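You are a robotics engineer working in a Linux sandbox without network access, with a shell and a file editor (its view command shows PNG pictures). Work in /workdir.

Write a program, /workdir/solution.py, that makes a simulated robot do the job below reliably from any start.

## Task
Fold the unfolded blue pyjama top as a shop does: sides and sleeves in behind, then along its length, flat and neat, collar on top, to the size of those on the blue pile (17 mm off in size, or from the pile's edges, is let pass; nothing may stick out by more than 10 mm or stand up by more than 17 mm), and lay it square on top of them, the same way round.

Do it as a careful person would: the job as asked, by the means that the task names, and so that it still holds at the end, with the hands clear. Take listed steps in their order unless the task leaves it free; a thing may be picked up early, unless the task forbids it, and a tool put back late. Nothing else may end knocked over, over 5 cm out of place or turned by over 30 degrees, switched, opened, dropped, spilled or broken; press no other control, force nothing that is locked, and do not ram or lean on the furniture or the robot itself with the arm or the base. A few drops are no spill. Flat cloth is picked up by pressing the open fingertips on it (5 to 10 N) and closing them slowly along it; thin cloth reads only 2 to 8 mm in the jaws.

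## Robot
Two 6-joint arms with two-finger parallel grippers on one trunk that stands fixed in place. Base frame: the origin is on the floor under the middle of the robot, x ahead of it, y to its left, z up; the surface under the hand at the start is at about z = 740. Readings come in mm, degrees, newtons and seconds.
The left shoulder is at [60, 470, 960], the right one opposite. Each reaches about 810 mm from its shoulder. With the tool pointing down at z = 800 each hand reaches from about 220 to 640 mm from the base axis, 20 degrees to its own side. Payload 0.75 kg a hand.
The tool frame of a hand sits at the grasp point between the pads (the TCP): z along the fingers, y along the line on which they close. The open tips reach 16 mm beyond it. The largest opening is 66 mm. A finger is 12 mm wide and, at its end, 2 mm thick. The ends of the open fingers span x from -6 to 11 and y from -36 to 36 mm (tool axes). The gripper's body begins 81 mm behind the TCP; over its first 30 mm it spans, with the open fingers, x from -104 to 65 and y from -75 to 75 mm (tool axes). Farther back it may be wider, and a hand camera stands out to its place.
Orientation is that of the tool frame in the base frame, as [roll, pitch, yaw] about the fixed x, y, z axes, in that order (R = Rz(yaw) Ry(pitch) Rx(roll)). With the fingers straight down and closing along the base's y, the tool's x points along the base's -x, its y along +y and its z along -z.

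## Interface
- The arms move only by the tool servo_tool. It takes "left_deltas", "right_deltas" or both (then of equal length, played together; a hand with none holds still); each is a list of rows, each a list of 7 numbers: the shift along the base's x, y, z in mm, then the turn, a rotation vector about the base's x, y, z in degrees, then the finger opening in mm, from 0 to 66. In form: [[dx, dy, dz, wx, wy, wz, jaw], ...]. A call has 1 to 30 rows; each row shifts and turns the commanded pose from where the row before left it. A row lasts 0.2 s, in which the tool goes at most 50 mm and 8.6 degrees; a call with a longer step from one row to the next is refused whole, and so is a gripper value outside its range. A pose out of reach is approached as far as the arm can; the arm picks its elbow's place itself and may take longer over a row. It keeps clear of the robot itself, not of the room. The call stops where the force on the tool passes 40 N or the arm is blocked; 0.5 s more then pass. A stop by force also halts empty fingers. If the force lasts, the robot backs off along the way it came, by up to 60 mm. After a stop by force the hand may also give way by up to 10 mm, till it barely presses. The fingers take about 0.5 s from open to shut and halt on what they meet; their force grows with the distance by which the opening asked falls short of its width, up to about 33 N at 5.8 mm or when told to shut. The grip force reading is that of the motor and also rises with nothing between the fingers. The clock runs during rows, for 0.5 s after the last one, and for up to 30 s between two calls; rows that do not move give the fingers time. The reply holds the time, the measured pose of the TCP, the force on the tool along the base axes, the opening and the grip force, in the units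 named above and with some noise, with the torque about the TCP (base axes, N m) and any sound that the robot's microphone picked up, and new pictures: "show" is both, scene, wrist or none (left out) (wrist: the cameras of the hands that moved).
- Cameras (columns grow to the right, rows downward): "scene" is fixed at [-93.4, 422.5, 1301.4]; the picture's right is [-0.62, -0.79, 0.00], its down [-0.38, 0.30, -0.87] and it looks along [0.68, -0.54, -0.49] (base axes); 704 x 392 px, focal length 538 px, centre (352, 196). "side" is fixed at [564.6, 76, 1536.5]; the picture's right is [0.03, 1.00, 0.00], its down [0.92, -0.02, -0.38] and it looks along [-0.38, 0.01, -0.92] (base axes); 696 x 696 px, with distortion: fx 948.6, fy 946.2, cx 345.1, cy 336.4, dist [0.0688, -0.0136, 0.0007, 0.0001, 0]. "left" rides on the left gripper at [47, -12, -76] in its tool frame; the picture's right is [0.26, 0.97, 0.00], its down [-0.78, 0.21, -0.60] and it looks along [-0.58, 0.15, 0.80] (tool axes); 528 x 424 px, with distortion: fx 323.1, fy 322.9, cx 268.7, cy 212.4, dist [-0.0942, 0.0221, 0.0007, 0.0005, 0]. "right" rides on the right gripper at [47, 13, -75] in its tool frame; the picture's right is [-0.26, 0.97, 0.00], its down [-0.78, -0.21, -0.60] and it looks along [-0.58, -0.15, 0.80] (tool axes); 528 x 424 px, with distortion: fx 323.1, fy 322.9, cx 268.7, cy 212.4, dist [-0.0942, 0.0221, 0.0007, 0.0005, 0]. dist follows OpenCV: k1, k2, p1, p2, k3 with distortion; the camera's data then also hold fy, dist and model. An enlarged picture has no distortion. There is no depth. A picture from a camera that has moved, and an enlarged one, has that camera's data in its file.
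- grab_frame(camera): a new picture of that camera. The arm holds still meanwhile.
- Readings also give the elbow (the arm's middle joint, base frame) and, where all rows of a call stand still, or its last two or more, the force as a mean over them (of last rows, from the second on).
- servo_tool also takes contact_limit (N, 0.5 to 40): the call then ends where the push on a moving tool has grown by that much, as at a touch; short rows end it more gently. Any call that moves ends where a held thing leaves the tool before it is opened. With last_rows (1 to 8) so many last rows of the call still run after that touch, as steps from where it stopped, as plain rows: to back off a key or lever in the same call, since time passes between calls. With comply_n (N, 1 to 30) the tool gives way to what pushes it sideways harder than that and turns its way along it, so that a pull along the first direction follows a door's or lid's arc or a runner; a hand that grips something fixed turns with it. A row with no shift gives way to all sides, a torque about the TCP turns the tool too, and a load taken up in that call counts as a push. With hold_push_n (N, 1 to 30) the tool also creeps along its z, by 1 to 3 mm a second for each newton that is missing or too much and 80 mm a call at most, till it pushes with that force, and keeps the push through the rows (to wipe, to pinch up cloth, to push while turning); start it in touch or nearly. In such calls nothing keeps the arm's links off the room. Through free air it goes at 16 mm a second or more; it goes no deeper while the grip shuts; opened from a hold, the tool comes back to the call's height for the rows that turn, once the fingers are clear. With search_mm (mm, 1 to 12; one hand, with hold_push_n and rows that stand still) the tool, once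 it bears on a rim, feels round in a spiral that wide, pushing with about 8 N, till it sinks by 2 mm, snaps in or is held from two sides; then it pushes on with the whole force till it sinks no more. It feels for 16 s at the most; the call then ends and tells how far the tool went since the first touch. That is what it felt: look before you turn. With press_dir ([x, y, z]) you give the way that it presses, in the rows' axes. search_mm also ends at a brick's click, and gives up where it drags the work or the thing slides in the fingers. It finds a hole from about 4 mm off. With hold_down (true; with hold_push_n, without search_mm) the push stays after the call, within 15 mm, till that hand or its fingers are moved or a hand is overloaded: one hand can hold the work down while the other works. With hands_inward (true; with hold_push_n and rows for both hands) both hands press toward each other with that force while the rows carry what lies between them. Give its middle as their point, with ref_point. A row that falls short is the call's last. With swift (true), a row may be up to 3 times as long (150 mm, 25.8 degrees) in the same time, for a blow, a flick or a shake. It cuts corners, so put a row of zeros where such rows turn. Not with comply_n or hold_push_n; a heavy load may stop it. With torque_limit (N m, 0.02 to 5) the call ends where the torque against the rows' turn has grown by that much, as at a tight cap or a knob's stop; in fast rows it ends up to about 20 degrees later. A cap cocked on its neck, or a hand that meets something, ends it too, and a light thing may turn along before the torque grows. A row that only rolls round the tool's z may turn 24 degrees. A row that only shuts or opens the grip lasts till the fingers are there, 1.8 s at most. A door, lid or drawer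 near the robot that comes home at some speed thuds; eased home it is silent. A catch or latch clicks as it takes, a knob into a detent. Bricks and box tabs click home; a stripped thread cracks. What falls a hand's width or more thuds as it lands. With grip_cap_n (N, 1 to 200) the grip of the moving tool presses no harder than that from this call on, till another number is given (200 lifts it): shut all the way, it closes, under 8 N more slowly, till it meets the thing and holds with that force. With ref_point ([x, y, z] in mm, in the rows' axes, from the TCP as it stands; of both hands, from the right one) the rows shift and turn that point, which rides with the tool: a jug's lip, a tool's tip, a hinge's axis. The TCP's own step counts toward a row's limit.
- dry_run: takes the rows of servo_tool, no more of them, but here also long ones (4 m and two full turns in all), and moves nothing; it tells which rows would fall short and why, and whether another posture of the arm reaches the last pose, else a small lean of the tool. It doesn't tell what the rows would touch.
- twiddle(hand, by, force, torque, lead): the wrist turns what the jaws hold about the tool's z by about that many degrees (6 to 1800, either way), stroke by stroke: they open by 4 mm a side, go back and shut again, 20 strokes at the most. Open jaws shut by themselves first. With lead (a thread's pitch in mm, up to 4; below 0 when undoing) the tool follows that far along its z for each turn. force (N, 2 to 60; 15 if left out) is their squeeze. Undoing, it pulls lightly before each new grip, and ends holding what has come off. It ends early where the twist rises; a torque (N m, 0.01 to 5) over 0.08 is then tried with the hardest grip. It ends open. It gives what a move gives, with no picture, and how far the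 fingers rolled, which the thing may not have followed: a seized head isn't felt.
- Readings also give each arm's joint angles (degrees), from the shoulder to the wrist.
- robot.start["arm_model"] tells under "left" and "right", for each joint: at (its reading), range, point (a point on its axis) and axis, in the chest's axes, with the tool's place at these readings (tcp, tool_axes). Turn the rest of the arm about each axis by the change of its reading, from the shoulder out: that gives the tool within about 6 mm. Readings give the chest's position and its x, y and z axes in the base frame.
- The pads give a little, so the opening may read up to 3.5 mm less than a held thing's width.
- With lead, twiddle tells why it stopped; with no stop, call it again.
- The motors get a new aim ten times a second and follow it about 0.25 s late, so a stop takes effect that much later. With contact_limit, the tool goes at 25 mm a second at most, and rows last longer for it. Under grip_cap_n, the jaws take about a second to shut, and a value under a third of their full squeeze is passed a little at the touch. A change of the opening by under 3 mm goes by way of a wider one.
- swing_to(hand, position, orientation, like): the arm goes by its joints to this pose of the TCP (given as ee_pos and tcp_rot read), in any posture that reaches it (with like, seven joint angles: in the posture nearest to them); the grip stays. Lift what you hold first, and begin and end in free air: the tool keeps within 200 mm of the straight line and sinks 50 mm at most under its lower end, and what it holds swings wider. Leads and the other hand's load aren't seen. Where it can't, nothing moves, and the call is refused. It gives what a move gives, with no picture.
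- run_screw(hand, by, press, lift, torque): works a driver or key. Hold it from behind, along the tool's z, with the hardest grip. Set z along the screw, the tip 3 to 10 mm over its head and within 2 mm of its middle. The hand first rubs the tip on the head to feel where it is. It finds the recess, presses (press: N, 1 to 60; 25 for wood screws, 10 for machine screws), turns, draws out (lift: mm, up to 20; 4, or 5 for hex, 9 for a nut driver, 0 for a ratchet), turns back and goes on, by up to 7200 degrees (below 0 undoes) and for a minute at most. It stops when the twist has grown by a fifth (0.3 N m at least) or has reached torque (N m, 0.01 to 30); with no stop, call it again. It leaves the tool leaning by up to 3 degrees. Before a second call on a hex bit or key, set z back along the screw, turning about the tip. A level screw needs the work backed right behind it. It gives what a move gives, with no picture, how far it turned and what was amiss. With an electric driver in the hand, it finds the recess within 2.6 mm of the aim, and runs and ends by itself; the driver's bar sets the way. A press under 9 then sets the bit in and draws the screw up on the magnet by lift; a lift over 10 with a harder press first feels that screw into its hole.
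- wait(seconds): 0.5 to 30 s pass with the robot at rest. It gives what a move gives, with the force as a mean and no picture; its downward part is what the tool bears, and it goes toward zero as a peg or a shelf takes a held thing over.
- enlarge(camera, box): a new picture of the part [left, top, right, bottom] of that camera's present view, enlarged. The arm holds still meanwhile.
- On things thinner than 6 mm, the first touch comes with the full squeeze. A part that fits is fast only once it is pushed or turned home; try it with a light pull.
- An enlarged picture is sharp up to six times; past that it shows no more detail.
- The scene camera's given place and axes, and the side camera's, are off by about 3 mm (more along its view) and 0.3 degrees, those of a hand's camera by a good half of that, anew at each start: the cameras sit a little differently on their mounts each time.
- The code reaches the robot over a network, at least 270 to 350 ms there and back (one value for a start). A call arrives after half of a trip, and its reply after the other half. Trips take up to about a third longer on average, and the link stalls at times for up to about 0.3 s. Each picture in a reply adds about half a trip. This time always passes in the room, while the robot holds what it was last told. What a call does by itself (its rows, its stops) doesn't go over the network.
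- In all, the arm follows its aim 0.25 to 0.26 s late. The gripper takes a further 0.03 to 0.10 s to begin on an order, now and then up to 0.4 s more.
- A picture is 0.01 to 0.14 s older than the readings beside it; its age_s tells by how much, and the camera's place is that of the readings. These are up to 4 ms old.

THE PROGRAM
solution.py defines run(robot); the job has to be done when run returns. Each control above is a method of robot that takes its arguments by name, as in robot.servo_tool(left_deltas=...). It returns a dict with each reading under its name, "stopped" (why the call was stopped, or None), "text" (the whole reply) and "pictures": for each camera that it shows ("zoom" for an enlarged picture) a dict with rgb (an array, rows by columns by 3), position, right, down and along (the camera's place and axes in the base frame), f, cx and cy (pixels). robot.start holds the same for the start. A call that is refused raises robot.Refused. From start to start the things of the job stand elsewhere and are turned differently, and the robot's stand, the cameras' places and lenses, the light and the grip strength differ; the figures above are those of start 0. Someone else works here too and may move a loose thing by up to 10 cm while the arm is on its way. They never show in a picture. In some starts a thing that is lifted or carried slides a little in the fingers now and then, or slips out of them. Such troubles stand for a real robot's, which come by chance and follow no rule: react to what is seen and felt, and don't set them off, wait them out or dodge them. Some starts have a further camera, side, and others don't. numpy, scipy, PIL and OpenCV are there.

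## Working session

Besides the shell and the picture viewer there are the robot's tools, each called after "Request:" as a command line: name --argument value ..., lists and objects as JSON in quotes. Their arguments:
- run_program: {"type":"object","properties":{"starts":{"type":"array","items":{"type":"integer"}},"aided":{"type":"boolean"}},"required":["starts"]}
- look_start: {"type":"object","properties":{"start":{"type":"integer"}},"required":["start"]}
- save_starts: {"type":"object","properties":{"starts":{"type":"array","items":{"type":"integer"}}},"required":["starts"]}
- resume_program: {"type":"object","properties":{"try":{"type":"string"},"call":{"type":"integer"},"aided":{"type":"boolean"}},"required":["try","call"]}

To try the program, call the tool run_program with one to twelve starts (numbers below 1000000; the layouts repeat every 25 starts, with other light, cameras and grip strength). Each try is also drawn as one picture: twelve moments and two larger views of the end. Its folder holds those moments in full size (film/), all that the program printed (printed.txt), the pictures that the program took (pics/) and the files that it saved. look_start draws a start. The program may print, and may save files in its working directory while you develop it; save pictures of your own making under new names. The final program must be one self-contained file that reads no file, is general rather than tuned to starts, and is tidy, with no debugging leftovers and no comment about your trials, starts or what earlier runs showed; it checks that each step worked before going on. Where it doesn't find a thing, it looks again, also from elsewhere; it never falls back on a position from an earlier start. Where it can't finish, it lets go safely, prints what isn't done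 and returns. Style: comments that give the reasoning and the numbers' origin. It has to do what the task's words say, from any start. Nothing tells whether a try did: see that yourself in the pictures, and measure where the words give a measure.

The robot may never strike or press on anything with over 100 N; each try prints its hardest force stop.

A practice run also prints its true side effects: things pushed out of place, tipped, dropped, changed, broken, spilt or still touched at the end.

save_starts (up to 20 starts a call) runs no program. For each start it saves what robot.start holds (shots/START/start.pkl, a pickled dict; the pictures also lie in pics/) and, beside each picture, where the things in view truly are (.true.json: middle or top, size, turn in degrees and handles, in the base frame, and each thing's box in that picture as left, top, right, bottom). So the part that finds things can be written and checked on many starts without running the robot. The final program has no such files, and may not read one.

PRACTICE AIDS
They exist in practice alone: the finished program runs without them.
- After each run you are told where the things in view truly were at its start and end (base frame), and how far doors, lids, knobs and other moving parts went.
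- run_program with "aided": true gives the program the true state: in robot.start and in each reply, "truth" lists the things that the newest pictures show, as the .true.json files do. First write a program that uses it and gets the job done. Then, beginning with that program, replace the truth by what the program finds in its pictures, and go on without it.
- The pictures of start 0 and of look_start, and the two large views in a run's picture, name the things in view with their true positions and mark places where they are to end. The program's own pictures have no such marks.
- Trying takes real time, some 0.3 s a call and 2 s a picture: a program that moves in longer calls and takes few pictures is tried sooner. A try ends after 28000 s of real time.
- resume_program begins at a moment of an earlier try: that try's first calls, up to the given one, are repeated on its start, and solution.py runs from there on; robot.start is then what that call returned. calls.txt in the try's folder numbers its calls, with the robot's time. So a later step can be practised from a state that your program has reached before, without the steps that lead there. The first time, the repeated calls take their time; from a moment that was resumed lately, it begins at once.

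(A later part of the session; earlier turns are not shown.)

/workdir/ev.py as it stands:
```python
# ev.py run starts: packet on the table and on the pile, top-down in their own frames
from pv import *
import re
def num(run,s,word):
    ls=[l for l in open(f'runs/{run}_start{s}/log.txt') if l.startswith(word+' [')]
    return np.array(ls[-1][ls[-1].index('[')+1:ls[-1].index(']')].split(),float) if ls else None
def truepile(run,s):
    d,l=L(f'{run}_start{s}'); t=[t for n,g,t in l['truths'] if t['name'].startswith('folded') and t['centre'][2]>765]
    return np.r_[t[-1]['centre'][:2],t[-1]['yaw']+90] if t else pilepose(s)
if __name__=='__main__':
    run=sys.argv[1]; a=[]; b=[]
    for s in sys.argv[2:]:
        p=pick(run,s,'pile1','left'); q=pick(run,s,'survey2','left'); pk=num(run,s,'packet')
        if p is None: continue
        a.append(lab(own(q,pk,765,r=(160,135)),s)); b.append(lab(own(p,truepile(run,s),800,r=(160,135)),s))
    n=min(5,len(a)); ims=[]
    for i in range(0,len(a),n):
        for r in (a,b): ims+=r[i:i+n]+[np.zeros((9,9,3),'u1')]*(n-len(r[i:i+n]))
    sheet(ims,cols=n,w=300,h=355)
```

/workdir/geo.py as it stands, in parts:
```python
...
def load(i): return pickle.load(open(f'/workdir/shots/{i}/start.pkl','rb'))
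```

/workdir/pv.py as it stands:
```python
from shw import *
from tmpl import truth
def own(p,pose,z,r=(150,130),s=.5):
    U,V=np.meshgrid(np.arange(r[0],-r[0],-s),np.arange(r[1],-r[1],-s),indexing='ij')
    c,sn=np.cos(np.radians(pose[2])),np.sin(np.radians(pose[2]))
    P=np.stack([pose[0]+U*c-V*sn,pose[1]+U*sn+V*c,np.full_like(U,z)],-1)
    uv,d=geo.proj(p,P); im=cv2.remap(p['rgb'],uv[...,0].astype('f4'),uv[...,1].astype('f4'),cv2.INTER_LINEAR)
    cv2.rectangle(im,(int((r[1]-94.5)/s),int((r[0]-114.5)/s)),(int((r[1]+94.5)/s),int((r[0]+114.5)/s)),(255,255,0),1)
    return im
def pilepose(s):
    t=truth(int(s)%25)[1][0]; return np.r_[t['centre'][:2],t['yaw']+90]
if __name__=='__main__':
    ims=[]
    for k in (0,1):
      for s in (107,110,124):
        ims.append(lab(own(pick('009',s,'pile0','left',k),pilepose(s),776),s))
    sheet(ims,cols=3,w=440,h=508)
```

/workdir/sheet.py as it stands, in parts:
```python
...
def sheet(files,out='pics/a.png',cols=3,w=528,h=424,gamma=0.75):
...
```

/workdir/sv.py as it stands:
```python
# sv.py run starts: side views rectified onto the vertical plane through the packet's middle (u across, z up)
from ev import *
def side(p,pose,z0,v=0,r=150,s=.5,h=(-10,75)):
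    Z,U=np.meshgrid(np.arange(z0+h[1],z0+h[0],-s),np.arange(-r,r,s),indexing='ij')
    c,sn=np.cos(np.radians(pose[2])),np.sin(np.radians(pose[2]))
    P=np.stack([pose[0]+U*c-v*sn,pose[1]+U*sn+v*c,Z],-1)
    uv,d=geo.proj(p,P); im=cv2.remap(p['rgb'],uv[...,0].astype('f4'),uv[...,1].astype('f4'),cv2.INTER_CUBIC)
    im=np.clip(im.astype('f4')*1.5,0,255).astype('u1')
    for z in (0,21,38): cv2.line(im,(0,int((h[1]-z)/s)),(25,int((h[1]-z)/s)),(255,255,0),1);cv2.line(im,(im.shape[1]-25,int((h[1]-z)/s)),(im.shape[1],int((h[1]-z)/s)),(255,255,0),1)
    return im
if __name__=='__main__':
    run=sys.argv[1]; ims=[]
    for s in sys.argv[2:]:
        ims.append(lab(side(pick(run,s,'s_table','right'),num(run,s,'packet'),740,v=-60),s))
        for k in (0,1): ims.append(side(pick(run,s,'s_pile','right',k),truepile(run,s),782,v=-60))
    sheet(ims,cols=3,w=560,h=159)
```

Request:
run_program --starts '[575,576,577,578,579,580,582,583,585,589,594,599]' --aided true

```text
start 575: the program ran to its end; ended at 164 s after 72 calls; force stops 0; side effects: none; picture: runs/022_start575/film.png
truly, at the start (base frame, mm): unfolded blue pyjama top middle [436.0, 49.0, 742.0], its own corners (two of the hem, then the upper outer ends) [[648.0, 240.0, 742.0], [684.0, -91.0, 742.0], [349.0, -214.0, 743.0], [295.0, 288.0, 743.0]], the middle of its top edge [234.0, 27.0, 742.0], 100% lying open; folded blue pyjama top middle [361.0, 475.0, 771.0], turned -84.0 degrees; folded blue pyjama top middle [361.0, 482.0, 750.0], turned -87.0 degrees
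truly, at the end (base frame, mm): unfolded blue pyjama top middle [352.0, 475.0, 795.0], its own corners (two of the hem, then the upper outer ends) [[417.0, 562.0, 788.0], [430.0, 408.0, 789.0], [386.0, 524.0, 798.0], [410.0, 517.0, 787.0]], the middle of its top edge [467.0, 478.0, 783.0], 28% lying open; folded blue pyjama top middle [361.0, 475.0, 771.0], turned -84.0 degrees; folded blue pyjama top middle [361.0, 482.0, 750.0], turned -87.0 degrees; parcel leaflet middle [641.0, 520.0, 873.0], turned 90.0 degrees
truly, parts that move: small brown box left top flap turns from 90 (shut) to 0 (open) degrees: 0 at the start, 0 to 0 on the way, 0 at the end; small brown box front top flap turns from 90 (shut) to 0 (open) degrees: 0 at the start, 0 to 0 on the way, 0 at the end; small brown box back top flap turns from 90 (shut) to 0 (open) degrees: 0 at the start, 0 to 0 on the way, 0 at the end; small brown box right top flap turns from 90 (shut) to 0 (open) degrees: -0 at the start, -0 to -0 on the way, -0 at the end; small brown box back wall turns from 90 (shut) to 0 (open) degrees: 178 at the start, 178 to 178 on the way, 178 at the end; small brown box left wall turns from 90 (shut) to 0 (open) degrees: 2 at the start, 2 to 2 on the way, 2 at the end; small brown box back bottom flap turns from 90 (shut) to 0 (open) degrees: 0 at the start, 0 to 0 on the way, 0 at the end; small brown box left bottom flap turns from 90 (shut) to 0 (open) degrees: 0 at the start, 0 to 0 on the way, 0 at the end

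start 576: the program ran to its end; ended at 171 s after 72 calls; force stops 0; side effects: none; picture: runs/022_start576/film.png
truly, at the start (base frame, mm): unfolded blue pyjama top middle [436.0, -69.0, 742.0], its own corners (two of the hem, then the upper outer ends) [[628.0, 142.0, 742.0], [697.0, -184.0, 742.0], [376.0, -339.0, 743.0], [273.0, 154.0, 742.0]], the middle of its top edge [238.0, -110.0, 742.0], 100% lying open; folded blue pyjama top middle [328.0, 397.0, 771.0], turned -67.0 degrees; folded blue pyjama top middle [325.0, 400.0, 750.0], turned -70.0 degrees; parcel leaflet middle [591.0, 420.0, 873.0], turned 90.0 degrees
truly, at the end (base frame, mm): unfolded blue pyjama top middle [317.0, 402.0, 794.0], its own corners (two of the hem, then the upper outer ends) [[351.0, 505.0, 787.0], [418.0, 367.0, 787.0], [322.0, 449.0, 798.0], [324.0, 496.0, 803.0]], the middle of its top edge [426.0, 441.0, 783.0], 28% lying open; folded blue pyjama top middle [328.0, 397.0, 771.0], turned -67.0 degrees; folded blue pyjama top middle [325.0, 400.0, 750.0], turned -70.0 degrees; parcel leaflet middle [591.0, 420.0, 873.0], turned 90.0 degrees
truly, parts that move: small brown box back top flap turns from 90 (shut) to 0 (open) degrees: 0 at the start, 0 to 0 on the way, 0 at the end; small brown box right top flap turns from 90 (shut) to 0 (open) degrees: -0 at the start, -0 to -0 on the way, -0 at the end; small brown box left top flap turns from 90 (shut) to 0 (open) degrees: 0 at the start, 0 to 0 on the way, 0 at the end; small brown box front top flap turns from 90 (shut) to 0 (open) degrees: 0 at the start, 0 to 0 on the way, 0 at the end; small brown box back wall turns from 90 (shut) to 0 (open) degrees: 178 at the start, 178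 to 178 on the way, 178 at the end; small brown box left wall turns from 90 (shut) to 0 (open) degrees: 2 at the start, 2 to 2 on the way, 2 at the end; small brown box back bottom flap turns from 90 (shut) to 0 (open) degrees: 0 at the start, 0 to 0 on the way, 0 at the end

start 577: the program ran to its end; ended at 165 s after 72 calls; force stops 0; side effects: none; picture: runs/022_start577/film.png
truly, at the start (base frame, mm): unfolded blue pyjama top middle [437.0, -27.0, 742.0], its own corners (two of the hem, then the upper outer ends) [[647.0, 166.0, 742.0], [687.0, -164.0, 742.0], [354.0, -291.0, 743.0], [292.0, 210.0, 743.0]], the middle of its top edge [236.0, -52.0, 742.0], 100% lying open; folded blue pyjama top middle [332.0, 406.0, 771.0], turned -115.0 degrees; folded blue pyjama top middle [330.0, 415.0, 750.0], turned -118.0 degrees; parcel leaflet middle [591.0, 470.0, 873.0], turned 90.0 degrees; pink baby slipper middle [815.0, 314.0, 763.0], turned -86.0 degrees
truly, at the end (base frame, mm): unfolded blue pyjama top middle [330.0, 423.0, 796.0], its own corners (two of the hem, then the upper outer ends) [[422.0, 459.0, 788.0], [360.0, 327.0, 787.0], [389.0, 440.0, 800.0], [371.0, 401.0, 786.0]], the middle of its top edge [428.0, 365.0, 783.0], 27% lying open; folded blue pyjama top middle [337.0, 412.0, 771.0], turned -114.0 degrees; folded blue pyjama top middle [335.0, 420.0, 750.0], turned -117.0 degrees; parcel leaflet middle [591.0, 470.0, 873.0], turned 90.0 degrees
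truly, parts that move: small brown box back top flap turns from 90 (shut) to 0 (open) degrees: 0 at the start, 0 to 0 on the way, 0 at the end; small brown box right top flap turns from 90 (shut) to 0 (open) degrees: -0 at the start, -0 to -0 on the way, -0 at the end; small brown box front top flap turns from 90 (shut) to 0 (open) degrees: 0 at the start, 0 to 0 on the way, 0 at the end; small brown box left top flap turns from 90 (shut) to 0 (open) degrees: 0 at the start, 0 to 0 on the way, 0 at the end; small brown box left wall turns from 90 (shut) to 0 (open) degrees: 2 at the start, 2 to 2 on the way, 2 at the end; small brown box back wall turns from 90 (shut) to 0 (open) degrees: 178 at the start, 178 to 178 on the way, 178 at the end; small brown box back bottom flap turns from 90 (shut) to 0 (open) degrees: 0 at the start, 0 to 0 on the way, 0 at the end; small brown box front bottom flap turns from 90 (shut) to 0 (open) degrees: 0 at the start, 0 to 0 on the way, 0 at the end

start 578: the program ran to its end; ended at 168 s after 72 calls; force stops 0; side effects: none; picture: runs/022_start578/film.png
truly, at the start (base frame, mm): unfolded blue pyjama top middle [467.0, -88.0, 742.0], its own corners (two of the hem, then the upper outer ends) [[709.0, 63.0, 742.0], [687.0, -269.0, 742.0], [336.0, -332.0, 743.0], [369.0, 171.0, 743.0]], the middle of its top edge [264.0, -75.0, 742.0], 100% lying open; folded blue pyjama top middle [356.0, 378.0, 771.0], turned -82.0 degrees; folded blue pyjama top middle [356.0, 386.0, 750.0], turned -84.0 degrees
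truly, at the end (base frame, mm): unfolded blue pyjama top middle [345.0, 375.0, 795.0], its own corners (two of the hem, then the upper outer ends) [[416.0, 466.0, 788.0], [433.0, 306.0, 787.0], [379.0, 393.0, 791.0], [405.0, 360.0, 794.0]], the middle of its top edge [453.0, 386.0, 783.0], 29% lying open; folded blue pyjama top middle [356.0, 378.0, 771.0], turned -82.0 degrees; folded blue pyjama top middle [356.0, 386.0, 750.0], turned -84.0 degrees; parcel leaflet middle [641.0, 420.0, 873.0], turned 90.0 degrees
truly, parts that move: small brown box back top flap turns from 90 (shut) to 0 (open) degrees: 0 at the start, 0 to 0 on the way, 0 at the end; small brown box front top flap turns from 90 (shut) to 0 (open) degrees: 0 at the start, 0 to 0 on the way, 0 at the end; small brown box right top flap turns from 90 (shut) to 0 (open) degrees: -0 at the start, -0 to -0 on the way, -0 at the end; small brown box left top flap turns from 90 (shut) to 0 (open) degrees: 0 at the start, 0 to 0 on the way, 0 at the end; small brown box back wall turns from 90 (shut) to 0 (open) degrees: 178 at the start, 178 to 178 on the way, 178 at the end; small brown box left wall turns from 90 (shut) to 0 (open) degrees: 2 at the start, 2 to 2 on the way, 2 at the end; small brown box back bottom flap turns from 90 (shut) to 0 (open) degrees: 0 at the start, 0 to 0 on the way, 0 at the end

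start 579: the program ran to its end; ended at 166 s after 72 calls; force stops 0; side effects: none; picture: runs/022_start579/film.png
truly, at the start (base frame, mm): unfolded blue pyjama top middle [414.0, -56.0, 742.0], its own corners (two of the hem, then the upper outer ends) [[601.0, 160.0, 742.0], [678.0, -164.0, 742.0], [362.0, -327.0, 743.0], [244.0, 163.0, 742.0]], the middle of its top edge [217.0, -103.0, 742.0], 100% lying open; folded blue pyjama top middle [335.0, 398.0, 771.0], turned -77.0 degrees; folded blue pyjama top middle [334.0, 407.0, 750.0], turned -80.0 degrees; parcel leaflet middle [591.0, 470.0, 873.0], turned 90.0 degrees
truly, at the end (base frame, mm): unfolded blue pyjama top middle [333.0, 407.0, 796.0], its own corners (two of the hem, then the upper outer ends) [[383.0, 499.0, 788.0], [425.0, 356.0, 788.0], [358.0, 460.0, 800.0], [349.0, 501.0, 796.0]], the middle of its top edge [441.0, 432.0, 783.0], 26% lying open; folded blue pyjama top middle [335.0, 398.0, 771.0], turned -77.0 degrees; folded blue pyjama top middle [334.0, 407.0, 750.0], turned -80.0 degrees; parcel leaflet middle [591.0, 470.0, 873.0], turned 90.0 degrees
truly, parts that move: small brown box back top flap turns from 90 (shut) to 0 (open) degrees: 0 at the start, 0 to 0 on the way, 0 at the end; small brown box right top flap turns from 90 (shut) to 0 (open) degrees: -0 at the start, -0 to -0 on the way, -0 at the end; small brown box front top flap turns from 90 (shut) to 0 (open) degrees: 0 at the start, 0 to 0 on the way, 0 at the end; small brown box left top flap turns from 90 (shut) to 0 (open) degrees: 0 at the start, 0 to 0 on the way, 0 at the end; small brown box left wall turns from 90 (shut) to 0 (open) degrees: 2 at the start, 2 to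 2 on the way, 2 at the end; small brown box back wall turns from 90 (shut) to 0 (open) degrees: 178 at the start, 178 to 178 on the way, 178 at the end; small brown box left bottom flap turns from 90 (shut) to 0 (open) degrees: 0 at the start, 0 to 0 on the way, 0 at the end; small brown box back bottom flap turns from 90 (shut) to 0 (open) degrees: 0 at the start, 0 to 0 on the way, 0 at the end

start 580: the program ran to its end; ended at 169 s after 72 calls; force stops 0; side effects: none; picture: runs/022_start580/film.png
truly, at the start (base frame, mm): unfolded blue pyjama top middle [416.0, -10.0, 742.0], its own corners (two of the hem, then the upper outer ends) [[628.0, 181.0, 742.0], [664.0, -150.0, 742.0], [331.0, -272.0, 742.0], [275.0, 229.0, 743.0]], the middle of its top edge [214.0, -32.0, 742.0], 100% lying open; folded blue pyjama top middle [323.0, 401.0, 771.0], turned -70.0 degrees; folded blue pyjama top middle [321.0, 405.0, 750.0], turned -73.0 degrees; parcel leaflet middle [591.0, 470.0, 873.0], turned 90.0 degrees
truly, at the end (base frame, mm): unfolded blue pyjama top middle [299.0, 405.0, 795.0], its own corners (two of the hem, then the upper outer ends) [[344.0, 492.0, 787.0], [392.0, 355.0, 789.0], [317.0, 458.0, 805.0], [332.0, 496.0, 797.0]], the middle of its top edge [406.0, 437.0, 783.0], 28% lying open; folded blue pyjama top middle [323.0, 401.0, 771.0], turned -70.0 degrees; folded blue pyjama top middle [321.0, 405.0, 750.0], turned -73.0 degrees; parcel leaflet middle [591.0, 470.0, 873.0], turned 90.0 degrees
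truly, parts that move: small brown box back top flap turns from 90 (shut) to 0 (open) degrees: 0 at the start, 0 to 0 on the way, 0 at the end; small brown box right top flap turns from 90 (shut) to 0 (open) degrees: -0 at the start, -0 to -0 on the way, -0 at the end; small brown box front top flap turns from 90 (shut) to 0 (open) degrees: 0 at the start, 0 to 0 on the way, 0 at the end; small brown box left top flap turns from 90 (shut) to 0 (open) degrees: 0 at the start, 0 to 0 on the way, 0 at the end; small brown box back wall turns from 90 (shut) to 0 (open) degrees: 178 at the start, 178 to 178 on the way, 178 at the end; small brown box left wall turns from 90 (shut) to 0 (open) degrees: 2 at the start, 2 to 2 on the way, 2 at the end; small brown box back bottom flap turns from 90 (shut) to 0 (open) degrees: 0 at the start, 0 to 0 on the way, 0 at the end

start 582: the program ran to its end; ended at 165 s after 72 calls; force stops 0; side effects: none; picture: runs/022_start582/film.png
truly, at the start (base frame, mm): unfolded blue pyjama top middle [420.0, -24.0, 742.0], its own corners (two of the hem, then the upper outer ends) [[613.0, 186.0, 742.0], [680.0, -141.0, 742.0], [359.0, -295.0, 743.0], [256.0, 199.0, 743.0]], the middle of its top edge [221.0, -65.0, 742.0], 100% lying open; folded blue pyjama top middle [326.0, 400.0, 771.0], turned -75.0 degrees; folded blue pyjama top middle [325.0, 409.0, 750.0], turned -78.0 degrees; parcel leaflet middle [591.0, 470.0, 873.0], turned 90.0 degrees
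truly, at the end (base frame, mm): unfolded blue pyjama top middle [312.0, 403.0, 794.0], its own corners (two of the hem, then the upper outer ends) [[354.0, 500.0, 787.0], [409.0, 353.0, 787.0], [326.0, 452.0, 799.0], [310.0, 505.0, 791.0]], the middle of its top edge [421.0, 438.0, 783.0], 28% lying open; folded blue pyjama top middle [326.0, 400.0, 771.0], turned -75.0 degrees; folded blue pyjama top middle [325.0, 409.0, 750.0], turned -78.0 degrees; parcel leaflet middle [591.0, 470.0, 873.0], turned 90.0 degrees
truly, parts that move: small brown box back top flap turns from 90 (shut) to 0 (open) degrees: 0 at the start, 0 to 0 on the way, 0 at the end; small brown box right top flap turns from 90 (shut) to 0 (open) degrees: -0 at the start, -0 to -0 on the way, -0 at the end; small brown box front top flap turns from 90 (shut) to 0 (open) degrees: 0 at the start, 0 to 0 on the way, 0 at the end; small brown box left top flap turns from 90 (shut) to 0 (open) degrees: 0 at the start, 0 to 0 on the way, 0 at the end; small brown box back wall turns from 90 (shut) to 0 (open) degrees: 178 at the start, 178 to 178 on the way, 178 at the end; small brown box left wall turns from 90 (shut) to 0 (open) degrees: 2 at the start, 2 to 2 on the way, 2 at the end; small brown box back bottom flap turns from 90 (shut) to 0 (open) degrees: 0 at the start, 0 to 0 on the way, 0 at the end

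start 583: the program ran to its end; ended at 167 s after 72 calls; force stops 0; side effects: none; picture: runs/022_start583/film.png
truly, at the start (base frame, mm): unfolded blue pyjama top middle [429.0, -53.0, 742.0], its own corners (two of the hem, then the upper outer ends) [[643.0, 136.0, 742.0], [676.0, -195.0, 742.0], [341.0, -315.0, 743.0], [289.0, 187.0, 743.0]], the middle of its top edge [227.0, -73.0, 742.0], 100% lying open; folded blue pyjama top middle [386.0, 369.0, 771.0], turned -97.0 degrees; folded blue pyjama top middle [385.0, 366.0, 750.0], turned -100.0 degrees
truly, at the end (base frame, mm): unfolded blue pyjama top middle [388.0, 377.0, 795.0], its own corners (two of the hem, then the upper outer ends) [[452.0, 446.0, 787.0], [443.0, 295.0, 788.0], [440.0, 415.0, 802.0], [432.0, 470.0, 801.0]], the middle of its top edge [499.0, 353.0, 783.0], 28% lying open; folded blue pyjama top middle [387.0, 371.0, 771.0], turned -97.0 degrees; folded blue pyjama top middle [385.0, 368.0, 750.0], turned -100.0 degrees; parcel leaflet middle [641.0, 420.0, 873.0], turned 90.0 degrees
truly, parts that move: small brown box left top flap turns from 90 (shut) to 0 (open) degrees: 0 at the start, 0 to 0 on the way, 0 at the end; small brown box front top flap turns from 90 (shut) to 0 (open) degrees: 0 at the start, 0 to 0 on the way, 0 at the end; small brown box back top flap turns from 90 (shut) to 0 (open) degrees: 0 at the start, 0 to 0 on the way, 0 at the end; small brown box right top flap turns from 90 (shut) to 0 (open) degrees: -0 at the start, -0 to -0 on the way, -0 at the end; small brown box back wall turns from 90 (shut) to 0 (open) degrees: 178 at the start, 178 to 178 on the way, 178 at the end; small brown box left wall turns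 from 90 (shut) to 0 (open) degrees: 2 at the start, 2 to 2 on the way, 2 at the end; small brown box back bottom flap turns from 90 (shut) to 0 (open) degrees: 0 at the start, 0 to 0 on the way, 0 at the end

start 585: the program ran to its end; ended at 167 s after 72 calls; force stops 0; side effects: none; picture: runs/022_start585/film.png
truly, at the start (base frame, mm): unfolded blue pyjama top middle [407.0, -57.0, 742.0], its own corners (two of the hem, then the upper outer ends) [[639.0, 109.0, 742.0], [638.0, -224.0, 742.0], [292.0, -309.0, 743.0], [292.0, 196.0, 743.0]], the middle of its top edge [204.0, -57.0, 742.0], 100% lying open; folded blue pyjama top middle [343.0, 382.0, 771.0], turned -89.0 degrees; folded blue pyjama top middle [341.0, 385.0, 750.0], turned -92.0 degrees
truly, at the end (base frame, mm): unfolded blue pyjama top middle [337.0, 383.0, 795.0], its own corners (two of the hem, then the upper outer ends) [[411.0, 468.0, 789.0], [411.0, 311.0, 787.0], [390.0, 282.0, 792.0], [372.0, 486.0, 794.0]], the middle of its top edge [448.0, 387.0, 783.0], 29% lying open; folded blue pyjama top middle [343.0, 382.0, 771.0], turned -89.0 degrees; folded blue pyjama top middle [341.0, 385.0, 750.0], turned -92.0 degrees; parcel leaflet middle [591.0, 470.0, 873.0], turned 90.0 degrees
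truly, parts that move: small brown box back top flap turns from 90 (shut) to 0 (open) degrees: 0 at the start, 0 to 0 on the way, 0 at the end; small brown box right top flap turns from 90 (shut) to 0 (open) degrees: -0 at the start, -0 to -0 on the way, -0 at the end; small brown box front top flap turns from 90 (shut) to 0 (open) degrees: 0 at the start, 0 to 0 on the way, 0 at the end; small brown box left top flap turns from 90 (shut) to 0 (open) degrees: 0 at the start, 0 to 0 on the way, 0 at the end; small brown box back wall turns from 90 (shut) to 0 (open) degrees: 178 at the start, 178 to 178 on the way, 178 at the end; small brown box left wall turns from 90 (shut) to 0 (open) degrees: 2 at the start, 2 to 2 on the way, 2 at the end; small brown box back bottom flap turns from 90 (shut) to 0 (open) degrees: 0 at the start, 0 to 0 on the way, 0 at the end; small brown box left bottom flap turns from 90 (shut) to 0 (open) degrees: 0 at the start, 0 to 0 on the way, 0 at the end

start 589: the program ran to its end; ended at 166 s after 72 calls; force stops 0; side effects: none; picture: runs/022_start589/film.png
truly, at the start (base frame, mm): unfolded blue pyjama top middle [474.0, -83.0, 742.0], its own corners (two of the hem, then the upper outer ends) [[715.0, 70.0, 742.0], [695.0, -262.0, 742.0], [345.0, -328.0, 743.0], [374.0, 176.0, 743.0]], the middle of its top edge [271.0, -71.0, 742.0], 100% lying open; folded blue pyjama top middle [348.0, 359.0, 771.0], turned -86.0 degrees; folded blue pyjama top middle [349.0, 364.0, 750.0], turned -88.0 degrees
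truly, at the end (base frame, mm): unfolded blue pyjama top middle [346.0, 365.0, 795.0], its own corners (two of the hem, then the upper outer ends) [[414.0, 451.0, 787.0], [430.0, 301.0, 787.0], [369.0, 413.0, 802.0], [375.0, 453.0, 796.0]], the middle of its top edge [461.0, 364.0, 782.0], 28% lying open; folded blue pyjama top middle [348.0, 359.0, 771.0], turned -86.0 degrees; folded blue pyjama top middle [349.0, 364.0, 750.0], turned -88.0 degrees; parcel leaflet middle [641.0, 420.0, 873.0], turned 90.0 degrees
truly, parts that move: small brown box back top flap turns from 90 (shut) to 0 (open) degrees: 0 at the start, 0 to 0 on the way, 0 at the end; small brown box front top flap turns from 90 (shut) to 0 (open) degrees: 0 at the start, 0 to 0 on the way, 0 at the end; small brown box right top flap turns from 90 (shut) to 0 (open) degrees: -0 at the start, -0 to -0 on the way, -0 at the end; small brown box left top flap turns from 90 (shut) to 0 (open) degrees: 0 at the start, 0 to 0 on the way, 0 at the end; small brown box back wall turns from 90 (shut) to 0 (open) degrees: 178 at the start, 178 to 178 on the way, 178 at the end; small brown box left wall turns from 90 (shut) to 0 (open) degrees: 2 at the start, 2 to 2 on the way, 2 at the end; small brown box left bottom flap turns from 90 (shut) to 0 (open) degrees: 0 at the start, 0 to 0 on the way, 0 at the end; small brown box back bottom flap turns from 90 (shut) to 0 (open) degrees: 0 at the start, 0 to 0 on the way, 0 at the end

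start 594: the program ran to its end; ended at 161 s after 72 calls; force stops 0; side effects: none; picture: runs/022_start594/film.png
truly, at the start (base frame, mm): unfolded blue pyjama top middle [441.0, -62.0, 742.0], its own corners (two of the hem, then the upper outer ends) [[645.0, 137.0, 742.0], [695.0, -192.0, 742.0], [365.0, -329.0, 743.0], [289.0, 170.0, 743.0]], the middle of its top edge [240.0, -93.0, 742.0], 100% lying open; folded blue pyjama top middle [394.0, 370.0, 771.0], turned -95.0 degrees; folded blue pyjama top middle [392.0, 369.0, 750.0], turned -98.0 degrees
truly, at the end (base frame, mm): unfolded blue pyjama top middle [388.0, 376.0, 794.0], its own corners (two of the hem, then the upper outer ends) [[463.0, 451.0, 788.0], [452.0, 291.0, 787.0], [426.0, 419.0, 795.0], [461.0, 369.0, 788.0]], the middle of its top edge [502.0, 364.0, 783.0], 29% lying open; folded blue pyjama top middle [394.0, 370.0, 771.0], turned -95.0 degrees; folded blue pyjama top middle [392.0, 369.0, 750.0], turned -98.0 degrees; parcel leaflet middle [641.0, 420.0, 873.0], turned 90.0 degrees
truly, parts that move: small brown box left top flap turns from 90 (shut) to 0 (open) degrees: 0 at the start, 0 to 0 on the way, 0 at the end; small brown box front top flap turns from 90 (shut) to 0 (open) degrees: 0 at the start, 0 to 0 on the way, 0 at the end; small brown box back top flap turns from 90 (shut) to 0 (open) degrees: 0 at the start, 0 to 0 on the way, 0 at the end; small brown box right top flap turns from 90 (shut) to 0 (open) degrees: -0 at the start, -0 to -0 on the way, -0 at the end; small brown box back wall turns from 90 (shut) to 0 (open) degrees: 178 at the start, 178 to 178 on the way, 178 at the end; small brown box left wall turns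 from 90 (shut) to 0 (open) degrees: 2 at the start, 2 to 2 on the way, 2 at the end; small brown box back bottom flap turns from 90 (shut) to 0 (open) degrees: 0 at the start, 0 to 0 on the way, 0 at the end

start 599: the program ran to its end; ended at 164 s after 72 calls; force stops 0; side effects: none; picture: runs/022_start599/film.png
truly, at the start (base frame, mm): unfolded blue pyjama top middle [410.0, -38.0, 742.0], its own corners (two of the hem, then the upper outer ends) [[586.0, 187.0, 742.0], [679.0, -133.0, 742.0], [371.0, -312.0, 743.0], [229.0, 172.0, 743.0]], the middle of its top edge [215.0, -95.0, 742.0], 100% lying open; folded blue pyjama top middle [337.0, 388.0, 771.0], turned -93.0 degrees; folded blue pyjama top middle [335.0, 388.0, 750.0], turned -96.0 degrees; parcel leaflet middle [591.0, 470.0, 873.0], turned 90.0 degrees
truly, at the end (base frame, mm): unfolded blue pyjama top middle [332.0, 392.0, 795.0], its own corners (two of the hem, then the upper outer ends) [[408.0, 458.0, 789.0], [387.0, 307.0, 787.0], [379.0, 411.0, 788.0], [382.0, 487.0, 785.0]], the middle of its top edge [443.0, 374.0, 783.0], 29% lying open; folded blue pyjama top middle [337.0, 388.0, 771.0], turned -93.0 degrees; folded blue pyjama top middle [335.0, 388.0, 750.0], turned -96.0 degrees; parcel leaflet middle [591.0, 470.0, 873.0], turned 90.0 degrees
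truly, parts that move: small brown box back top flap turns from 90 (shut) to 0 (open) degrees: 0 at the start, 0 to 0 on the way, 0 at the end; small brown box right top flap turns from 90 (shut) to 0 (open) degrees: -0 at the start, -0 to -0 on the way, -0 at the end; small brown box front top flap turns from 90 (shut) to 0 (open) degrees: 0 at the start, 0 to 0 on the way, 0 at the end; small brown box left top flap turns from 90 (shut) to 0 (open) degrees: 0 at the start, 0 to 0 on the way, 0 at the end; small brown box back wall turns from 90 (shut) to 0 (open) degrees: 178 at the start, 178 to 178 on the way, 178 at the end; small brown box left wall turns from 90 (shut) to 0 (open) degrees: 2 at the start, 2 to 2 on the way, 2 at the end; small brown box back bottom flap turns from 90 (shut) to 0 (open) degrees: 0 at the start, 0 to 0 on the way, 0 at the end; small brown box left bottom flap turns from 90 (shut) to 0 (open) degrees: 0 at the start, 0 to 0 on the way, 0 at the end
```

```bash
cd /workdir; python3 st.py 022; grep -h TEXT runs/022*/log.txt | cut -c1-200 | sort | uniq -c | sort -rn | head -5; python3 ev.py 022 575 576 577 578 579 580; cp pics/a.png pics/b.png; python3 ev.py 022 582 583 585 589 594 599
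```

```text
575 g 2.5,1.7 3.6,4.2 10.1 10.1 | st [-2 104 94 92 78 80 87] | pk 231x187 nk 39,-12 top 776 | pl [3 3 -2 228 183] top 822 0816 1815 pile 0
576 g 2.3,2.3 3.3,3.6 11.2 11.2 | st [0 90 84 90 84 83 89] | pk 229x187 nk 40,-13 top 782 | pl [1 8 0 228 185] top 826 0820 1818 pile 0
577 g 2.6,2.0 3.6,4.0 8.6 8.2 | st [-1 95 84 87 73 80 91] | pk 227x181 nk 49,-15 top 778 | pl [3 8 -3 228 180] top 823 0821 1821 pile 8
578 g 2.5,2.6 4.3,3.8 8.7 8.5 | st [0 84 84 87 94 87 86] | pk 226x196 nk 30,-13 top 777 | pl [-3 -1 -3 225 201] top 826 0817 1817 pile 0
579 g 2.4,2.7 3.5,4.1 7.8 7.3 | st [0 85 83 89 81 82 89] | pk 224x181 nk 34,-11 top 779 | pl [-2 7 0 229 182] top 827 0819 1818 pile 0
580 g 2.0,2.6 3.6,3.3 8.6 7.6 | st [0 87 85 92 76 80 90] | pk 231x183 nk 42,-6 top 779 | pl [0 1 -2 231 186] top 821 0814 1814 pile 0
582 g 2.5,2.3 3.8,3.8 8.2 8.0 | st [-1 89 82 87 85 83 88] | pk 226x187 nk 36,-7 top 790 | pl [4 1 3 228 184] top 832 0827 1824 pile 0
583 g 2.3,2.6 3.8,3.1 9.4 8.8 | st [-1 86 83 94 76 82 91] | pk 239x179 nk 61,-23 top 782 | pl [3 5 -1 232 177] top 831 0822 1819 pile 2
585 g 2.3,2.3 4.0,3.8 11.8 11.3 | st [-2 89 84 91 77 83 93] | pk 225x190 nk 36,-8 top 777 | pl [0 2 -1 226 191] top 827 0817 1817 pile 0
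589 g 2.2,2.4 3.4,3.8 8.4 7.7 | st [-1 91 85 91 78 82 86] | pk 229x186 nk 37,-18 top 780 | pl [1 0 -1 230 182] top 824 0815 1814 pile 0
594 g 2.6,2.5 3.4,3.4 8.2 8.2 | st [0 86 84 89 82 82 91] | pk 233x189 nk 42,-11 top 778 | pl [4 2 0 231 190] top 829 0825 1824 pile 0
599 g 2.1,2.3 4.2,3.9 9.1 8.6 | st [0 90 84 94 78 79 93] | pk 230x190 nk 42,-16 top 781 | pl [0 -1 -4 228 196] top 828 0820 1821 pile 0
```

View /workdir/pics/b.png

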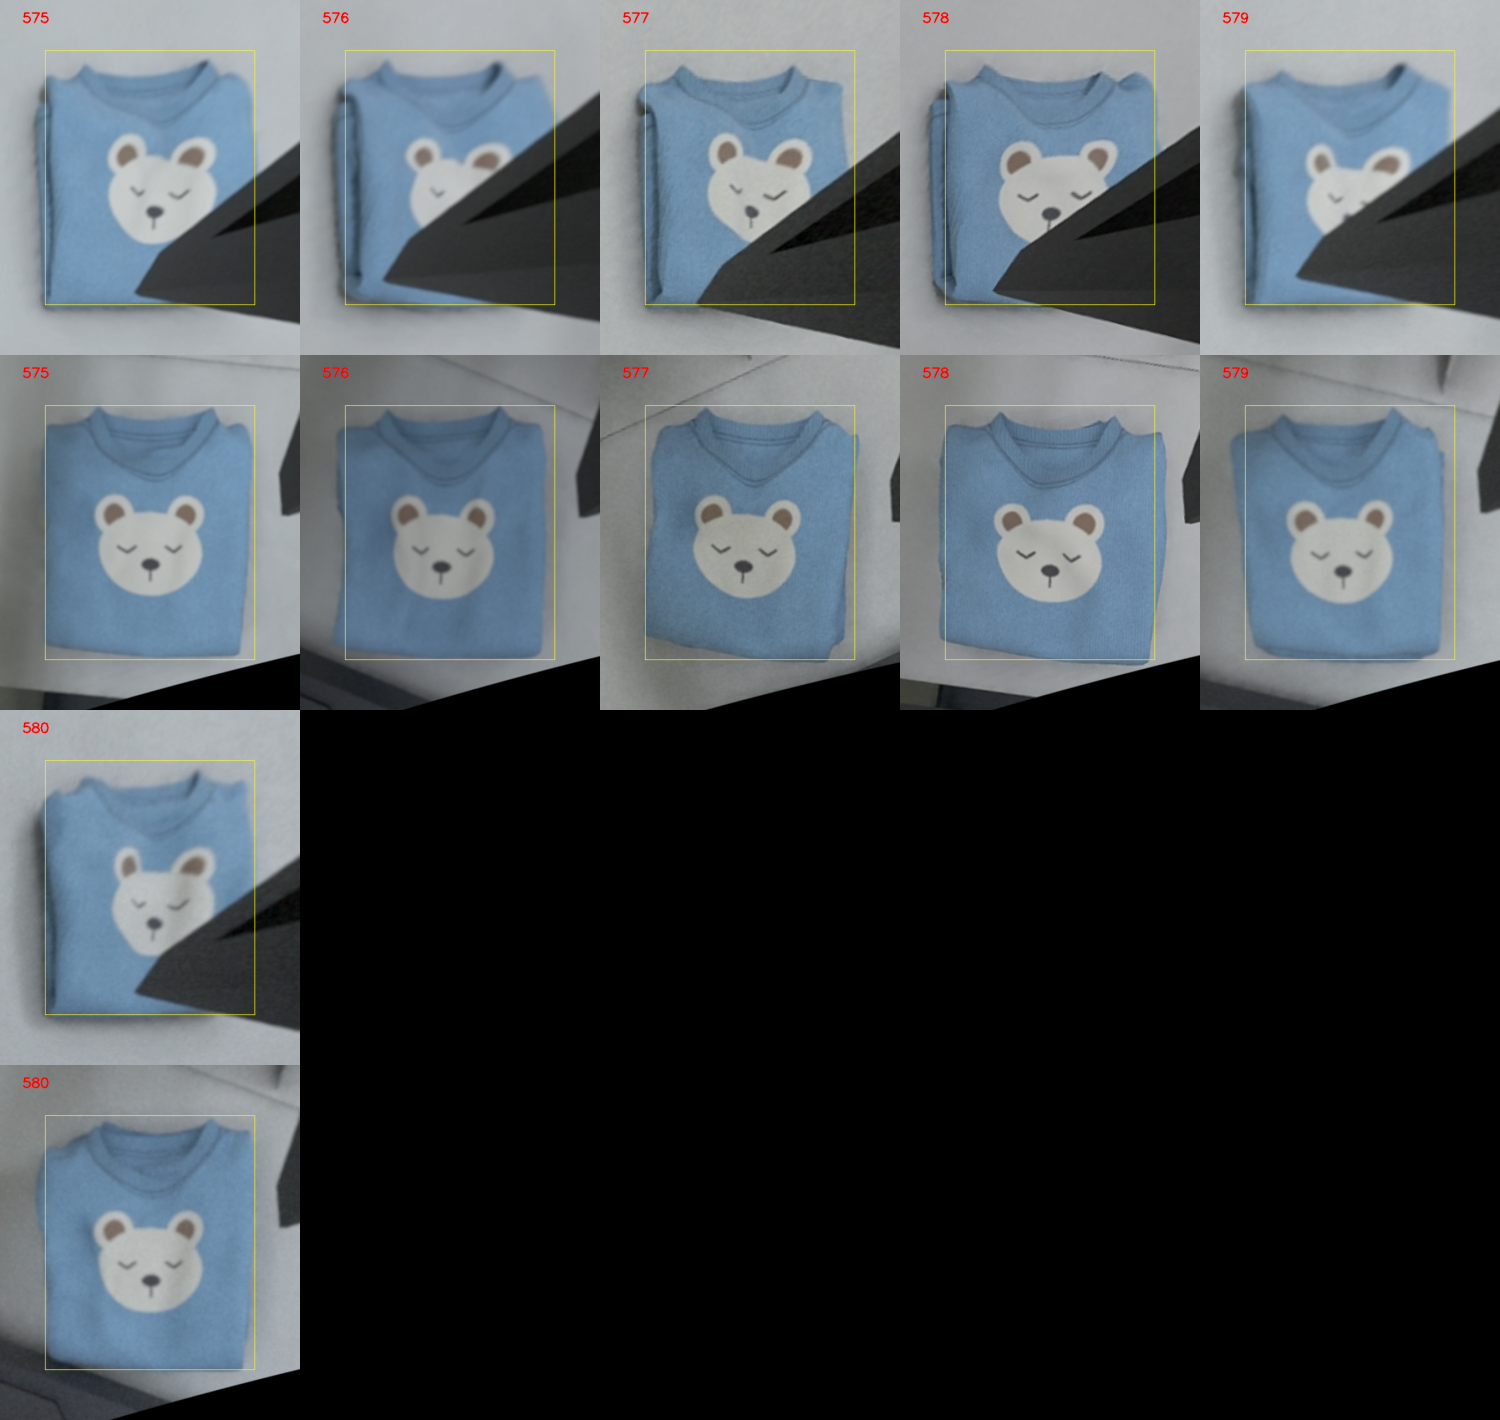

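View /workdir/pics/a.png

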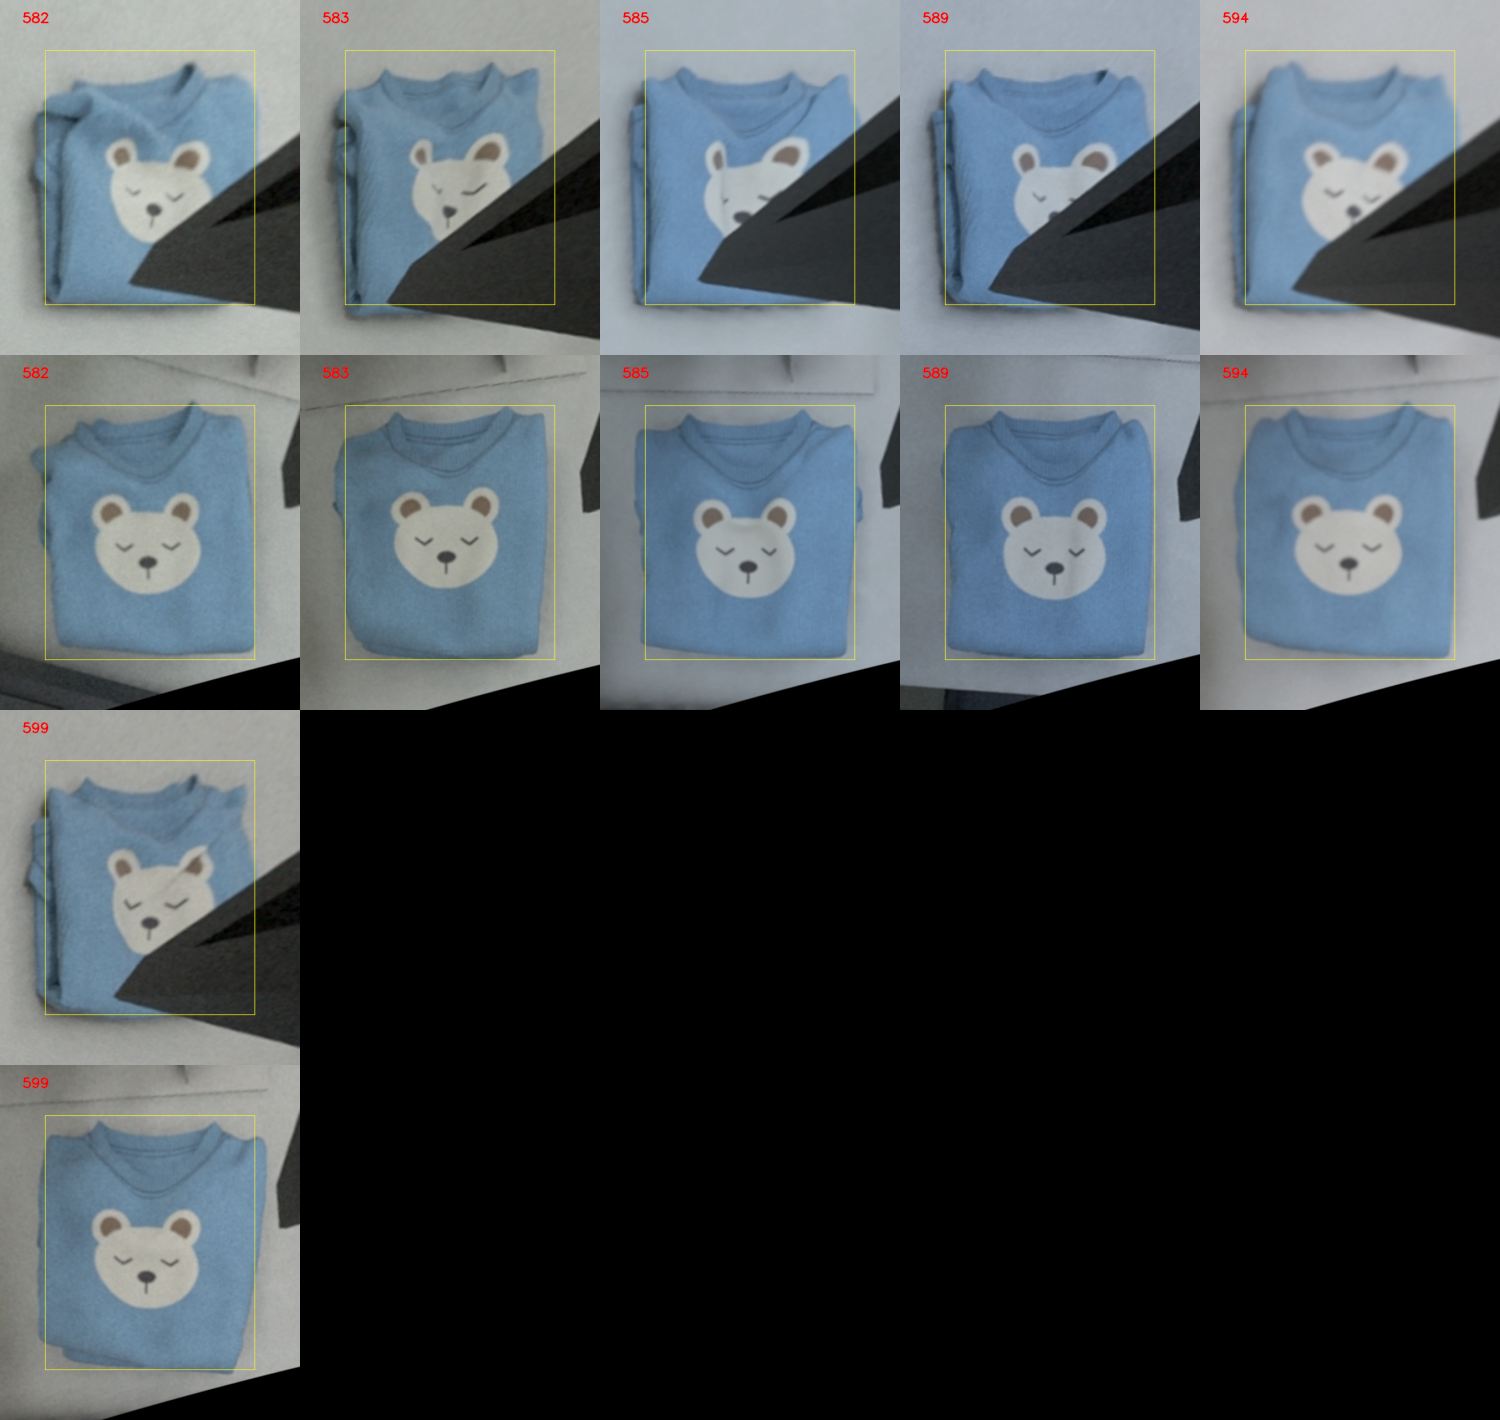

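```bash
cd /workdir && python3 - <<'E'
import pickle,glob
l=pickle.load(open('runs/022_start582/log.pkl','rb'))
print([t for n,g,t in l['truths'] if t['name'].startswith('unf')][-1])
print([t for n,g,t in l['truths'] if t['name'].startswith('fold')][-2:])
E
cat sv2.py; grep -c . runs/022_start582/log.txt; for s in 575 576 577 578 579 580 582 583 585 589 594 599; do echo $s $(grep -E "^(collar|  left|  pile mis|  hem end|squared)" runs/022_start$s/log.txt | sed -e 's/  */ /g' -e 's/\(\.[0-9][0-9]\)[0-9]*/\1/g' | cut -c1-36); done
```

```text
{'name': 'unfolded blue pyjama top', 'centre': [312.0, 403.0, 794.0], 'corners': [[244.0, 282.0, 790.0], [445.0, 345.0, 786.0], [369.0, 522.0, 796.0], [201.0, 452.0, 791.0]], 'top_z': 824.0, 'own_corners': [[354.0, 500.0, 787.0], [409.0, 353.0, 787.0], [326.0, 452.0, 799.0], [310.0, 505.0, 791.0]], 'lies_open': 0.28, 'neck': [421.0, 438.0, 783.0]}
[{'name': 'folded blue pyjama top', 'centre': [326.0, 400.0, 771.0], 'size': [189.0, 229.0, 21.0], 'yaw': -75.0, 'tilt': 0, 'foot_top_z': [761.0, 782.0]}, {'name': 'folded blue pyjama top', 'centre': [325.0, 409.0, 750.0], 'size': [189.0, 229.0, 21.0], 'yaw': -78.0, 'tilt': 0, 'foot_top_z': [738.0, 762.0]}]
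from sv import *
run=sys.argv[1]; ims=[]
for s in sys.argv[2:]:
    d,l=L(f'{run}_start{s}'); vs=[v for v in l['views'] if v['camera']=='right' and (v['tag']=='s_pile' or v['tag'][:2]=='t_')]
    T={g:t['top_z'] for n,g,t in l['truths'] if t['name'].startswith('unf') and 'top_z' in t}
    for v in (vs[0],vs[1],vs[-1]): ims.append(lab(side(asp(v),truepile(run,s),782,v=-60,h=(-10,95)),f"{s} {v['tag']} {T.get(v['tag'])}"))
sheet(ims,cols=3,w=560,h=196)
125
575 hem end [-5. 3.1 0.9 0. -0. ] squared [712.8 -24.2 -1.1 0.2 0.2] [ collar [25.7 -2.6 0.2 89.8] collar2 [24.8 -3.2 -2.1 91.7] left below 0.0 1.0 pile misplaced 0.0
576 hem end [-10.2 5.7 1.3 0. -0. ] squared [708.4 -52. 0.6 -0.1 -0.2] [ collar [23.6 2. 1.2 93.2] collar2 [23.5 -4.4 -2.6 91.4] left below 0.0 1.0 pile misplaced 0.0
577 hem end [-6.4 1.8 0.5 -0. -0. ] squared [710.8 -22.1 1. -0. -0. ] [7 collar [25.2 -2. -3. 92.1] collar2 [28.7 -6.6 -0.5 91.2] left below 0.0 1.0 pile misplaced 0.0
578 hem end [-4.7 -3.2 -1. -0. -0. ] squared [717. -53.1 0.1 0.2 -0.1] [7 collar [19.2 2.9 -2.7 98.2] collar2 [17.7 -3.6 -3. 94.1] left below 0.0 1.0 pile misplaced 0.0
579 hem end [-11. 12.1 2.8 -0. -0. ] squared [708. -43. 0.6 -0.2 -0.2] [7 collar [24.3 -4.9 -1.8 91.3] collar2 [16.5 -2.5 -1.1 92.8] left below 0.0 1.0 pile misplaced 0.0
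580 hem end [-5.3 4.2 1.3 0. -0. ] squared [708.2 -23.5 0.4 0.4 -0.1] [ collar [25.2 4.7 -3.8 92.1] collar2 [24.8 4.5 1. 93.7] left below 0.0 1.0 pile misplaced 0.1
582 hem end [-7.9 6.2 1.7 0. -0. ] squared [709.2 -25.7 0.2 -0.2 0. ] [ collar [24.6 0.3 4.8 95. ] collar2 [19.3 1.2 5. 95.7] left below 0.0 1.0 pile misplaced 0.0
583 hem end [-5.2 2.1 0.6 -0. -0. ] squared [709.6 -43.1 0.2 -0.3 0.1] [ collar [ 38.3 -10.5 -0.7 84.7] collar2 [45.4 -3.3 1.4 91.3] left below 0.0 1.0 pile misplaced 0.0
585 hem end [-5.7 -0.1 -0. -0. -0. ] squared [711.1 -51.4 -0.3 0.1 0. ] [ collar [13.4 3. -4.7 91.3] collar2 [20. -6.6 -5.2 97.7] left below 0.0 1.0 pile misplaced 0.0
589 hem end [-3.8 -1.5 -0.5 -0. -0. ] squared [713.7 -52.2 0.3 -0. -0. ] [ collar [18.8 -3.2 -1. 91.3] collar2 [22.8 -5.6 -3.7 89.5] left below 0.0 1.0 pile misplaced 0.0
594 hem end [-6.2 1. 0.3 -0. -0. ] squared [709. -50.6 0.4 -0.1 0.1] [7 collar [24.9 -0.1 -3.4 92.6] collar2 [27.2 -7.8 -2.2 88.6] left below 0.0 1.0 pile misplaced 0.0
599 hem end [-11.7 9.9 2. 0. -0. ] squared [710.7 -25.8 0.5 0.1 -0. ] [ collar [20.8 -7.8 -1.7 91. ] collar2 [26.6 -3.2 -0.2 92. ] left below 0.0 1.0 pile misplaced 0.04
```

```bash
cd /workdir && cat sv.py; cat > sv3.py <<'E'
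from sv import *
run=sys.argv[1]; ims=[]
for s in sys.argv[2:]:
    d,l=L(f'{run}_start{s}'); vs=[v for v in l['views'] if v['camera']=='right' and v['tag']=='s_pile']
    T={g:t['top_z'] for n,g,t in l['truths'] if t['name'].startswith('unf') and 'top_z' in t}
    for v in vs[-1:]: ims.append(lab(side(asp(v),truepile(run,s),782,v=-60,h=(-10,95)),f"{s} {T.get('pile3')}"))
sheet(ims,cols=3,w=500,h=176)
E
python3 sv3.py 022 575 576 577 578 579 580 582 583 585 589 594 599
```

```text
# sv.py run starts: side views rectified onto the vertical plane through the packet's middle (u across, z up)
from ev import *
def side(p,pose,z0,v=0,r=150,s=.5,h=(-10,75)):
    Z,U=np.meshgrid(np.arange(z0+h[1],z0+h[0],-s),np.arange(-r,r,s),indexing='ij')
    c,sn=np.cos(np.radians(pose[2])),np.sin(np.radians(pose[2]))
    P=np.stack([pose[0]+U*c-v*sn,pose[1]+U*sn+v*c,Z],-1)
    uv,d=geo.proj(p,P); im=cv2.remap(p['rgb'],uv[...,0].astype('f4'),uv[...,1].astype('f4'),cv2.INTER_CUBIC)
    im=np.clip(im.astype('f4')*1.5,0,255).astype('u1')
    for z in (0,21,38): cv2.line(im,(0,int((h[1]-z)/s)),(25,int((h[1]-z)/s)),(255,255,0),1);cv2.line(im,(im.shape[1]-25,int((h[1]-z)/s)),(im.shape[1],int((h[1]-z)/s)),(255,255,0),1)
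    return im
if __name__=='__main__':
    run=sys.argv[1]; ims=[]
    for s in sys.argv[2:]:
        ims.append(lab(side(pick(run,s,'s_table','right'),num(run,s,'packet'),740,v=-60),s))
        for k in (0,1): ims.append(side(pick(run,s,'s_pile','right',k),truepile(run,s),782,v=-60))
    sheet(ims,cols=3,w=560,h=159)
```

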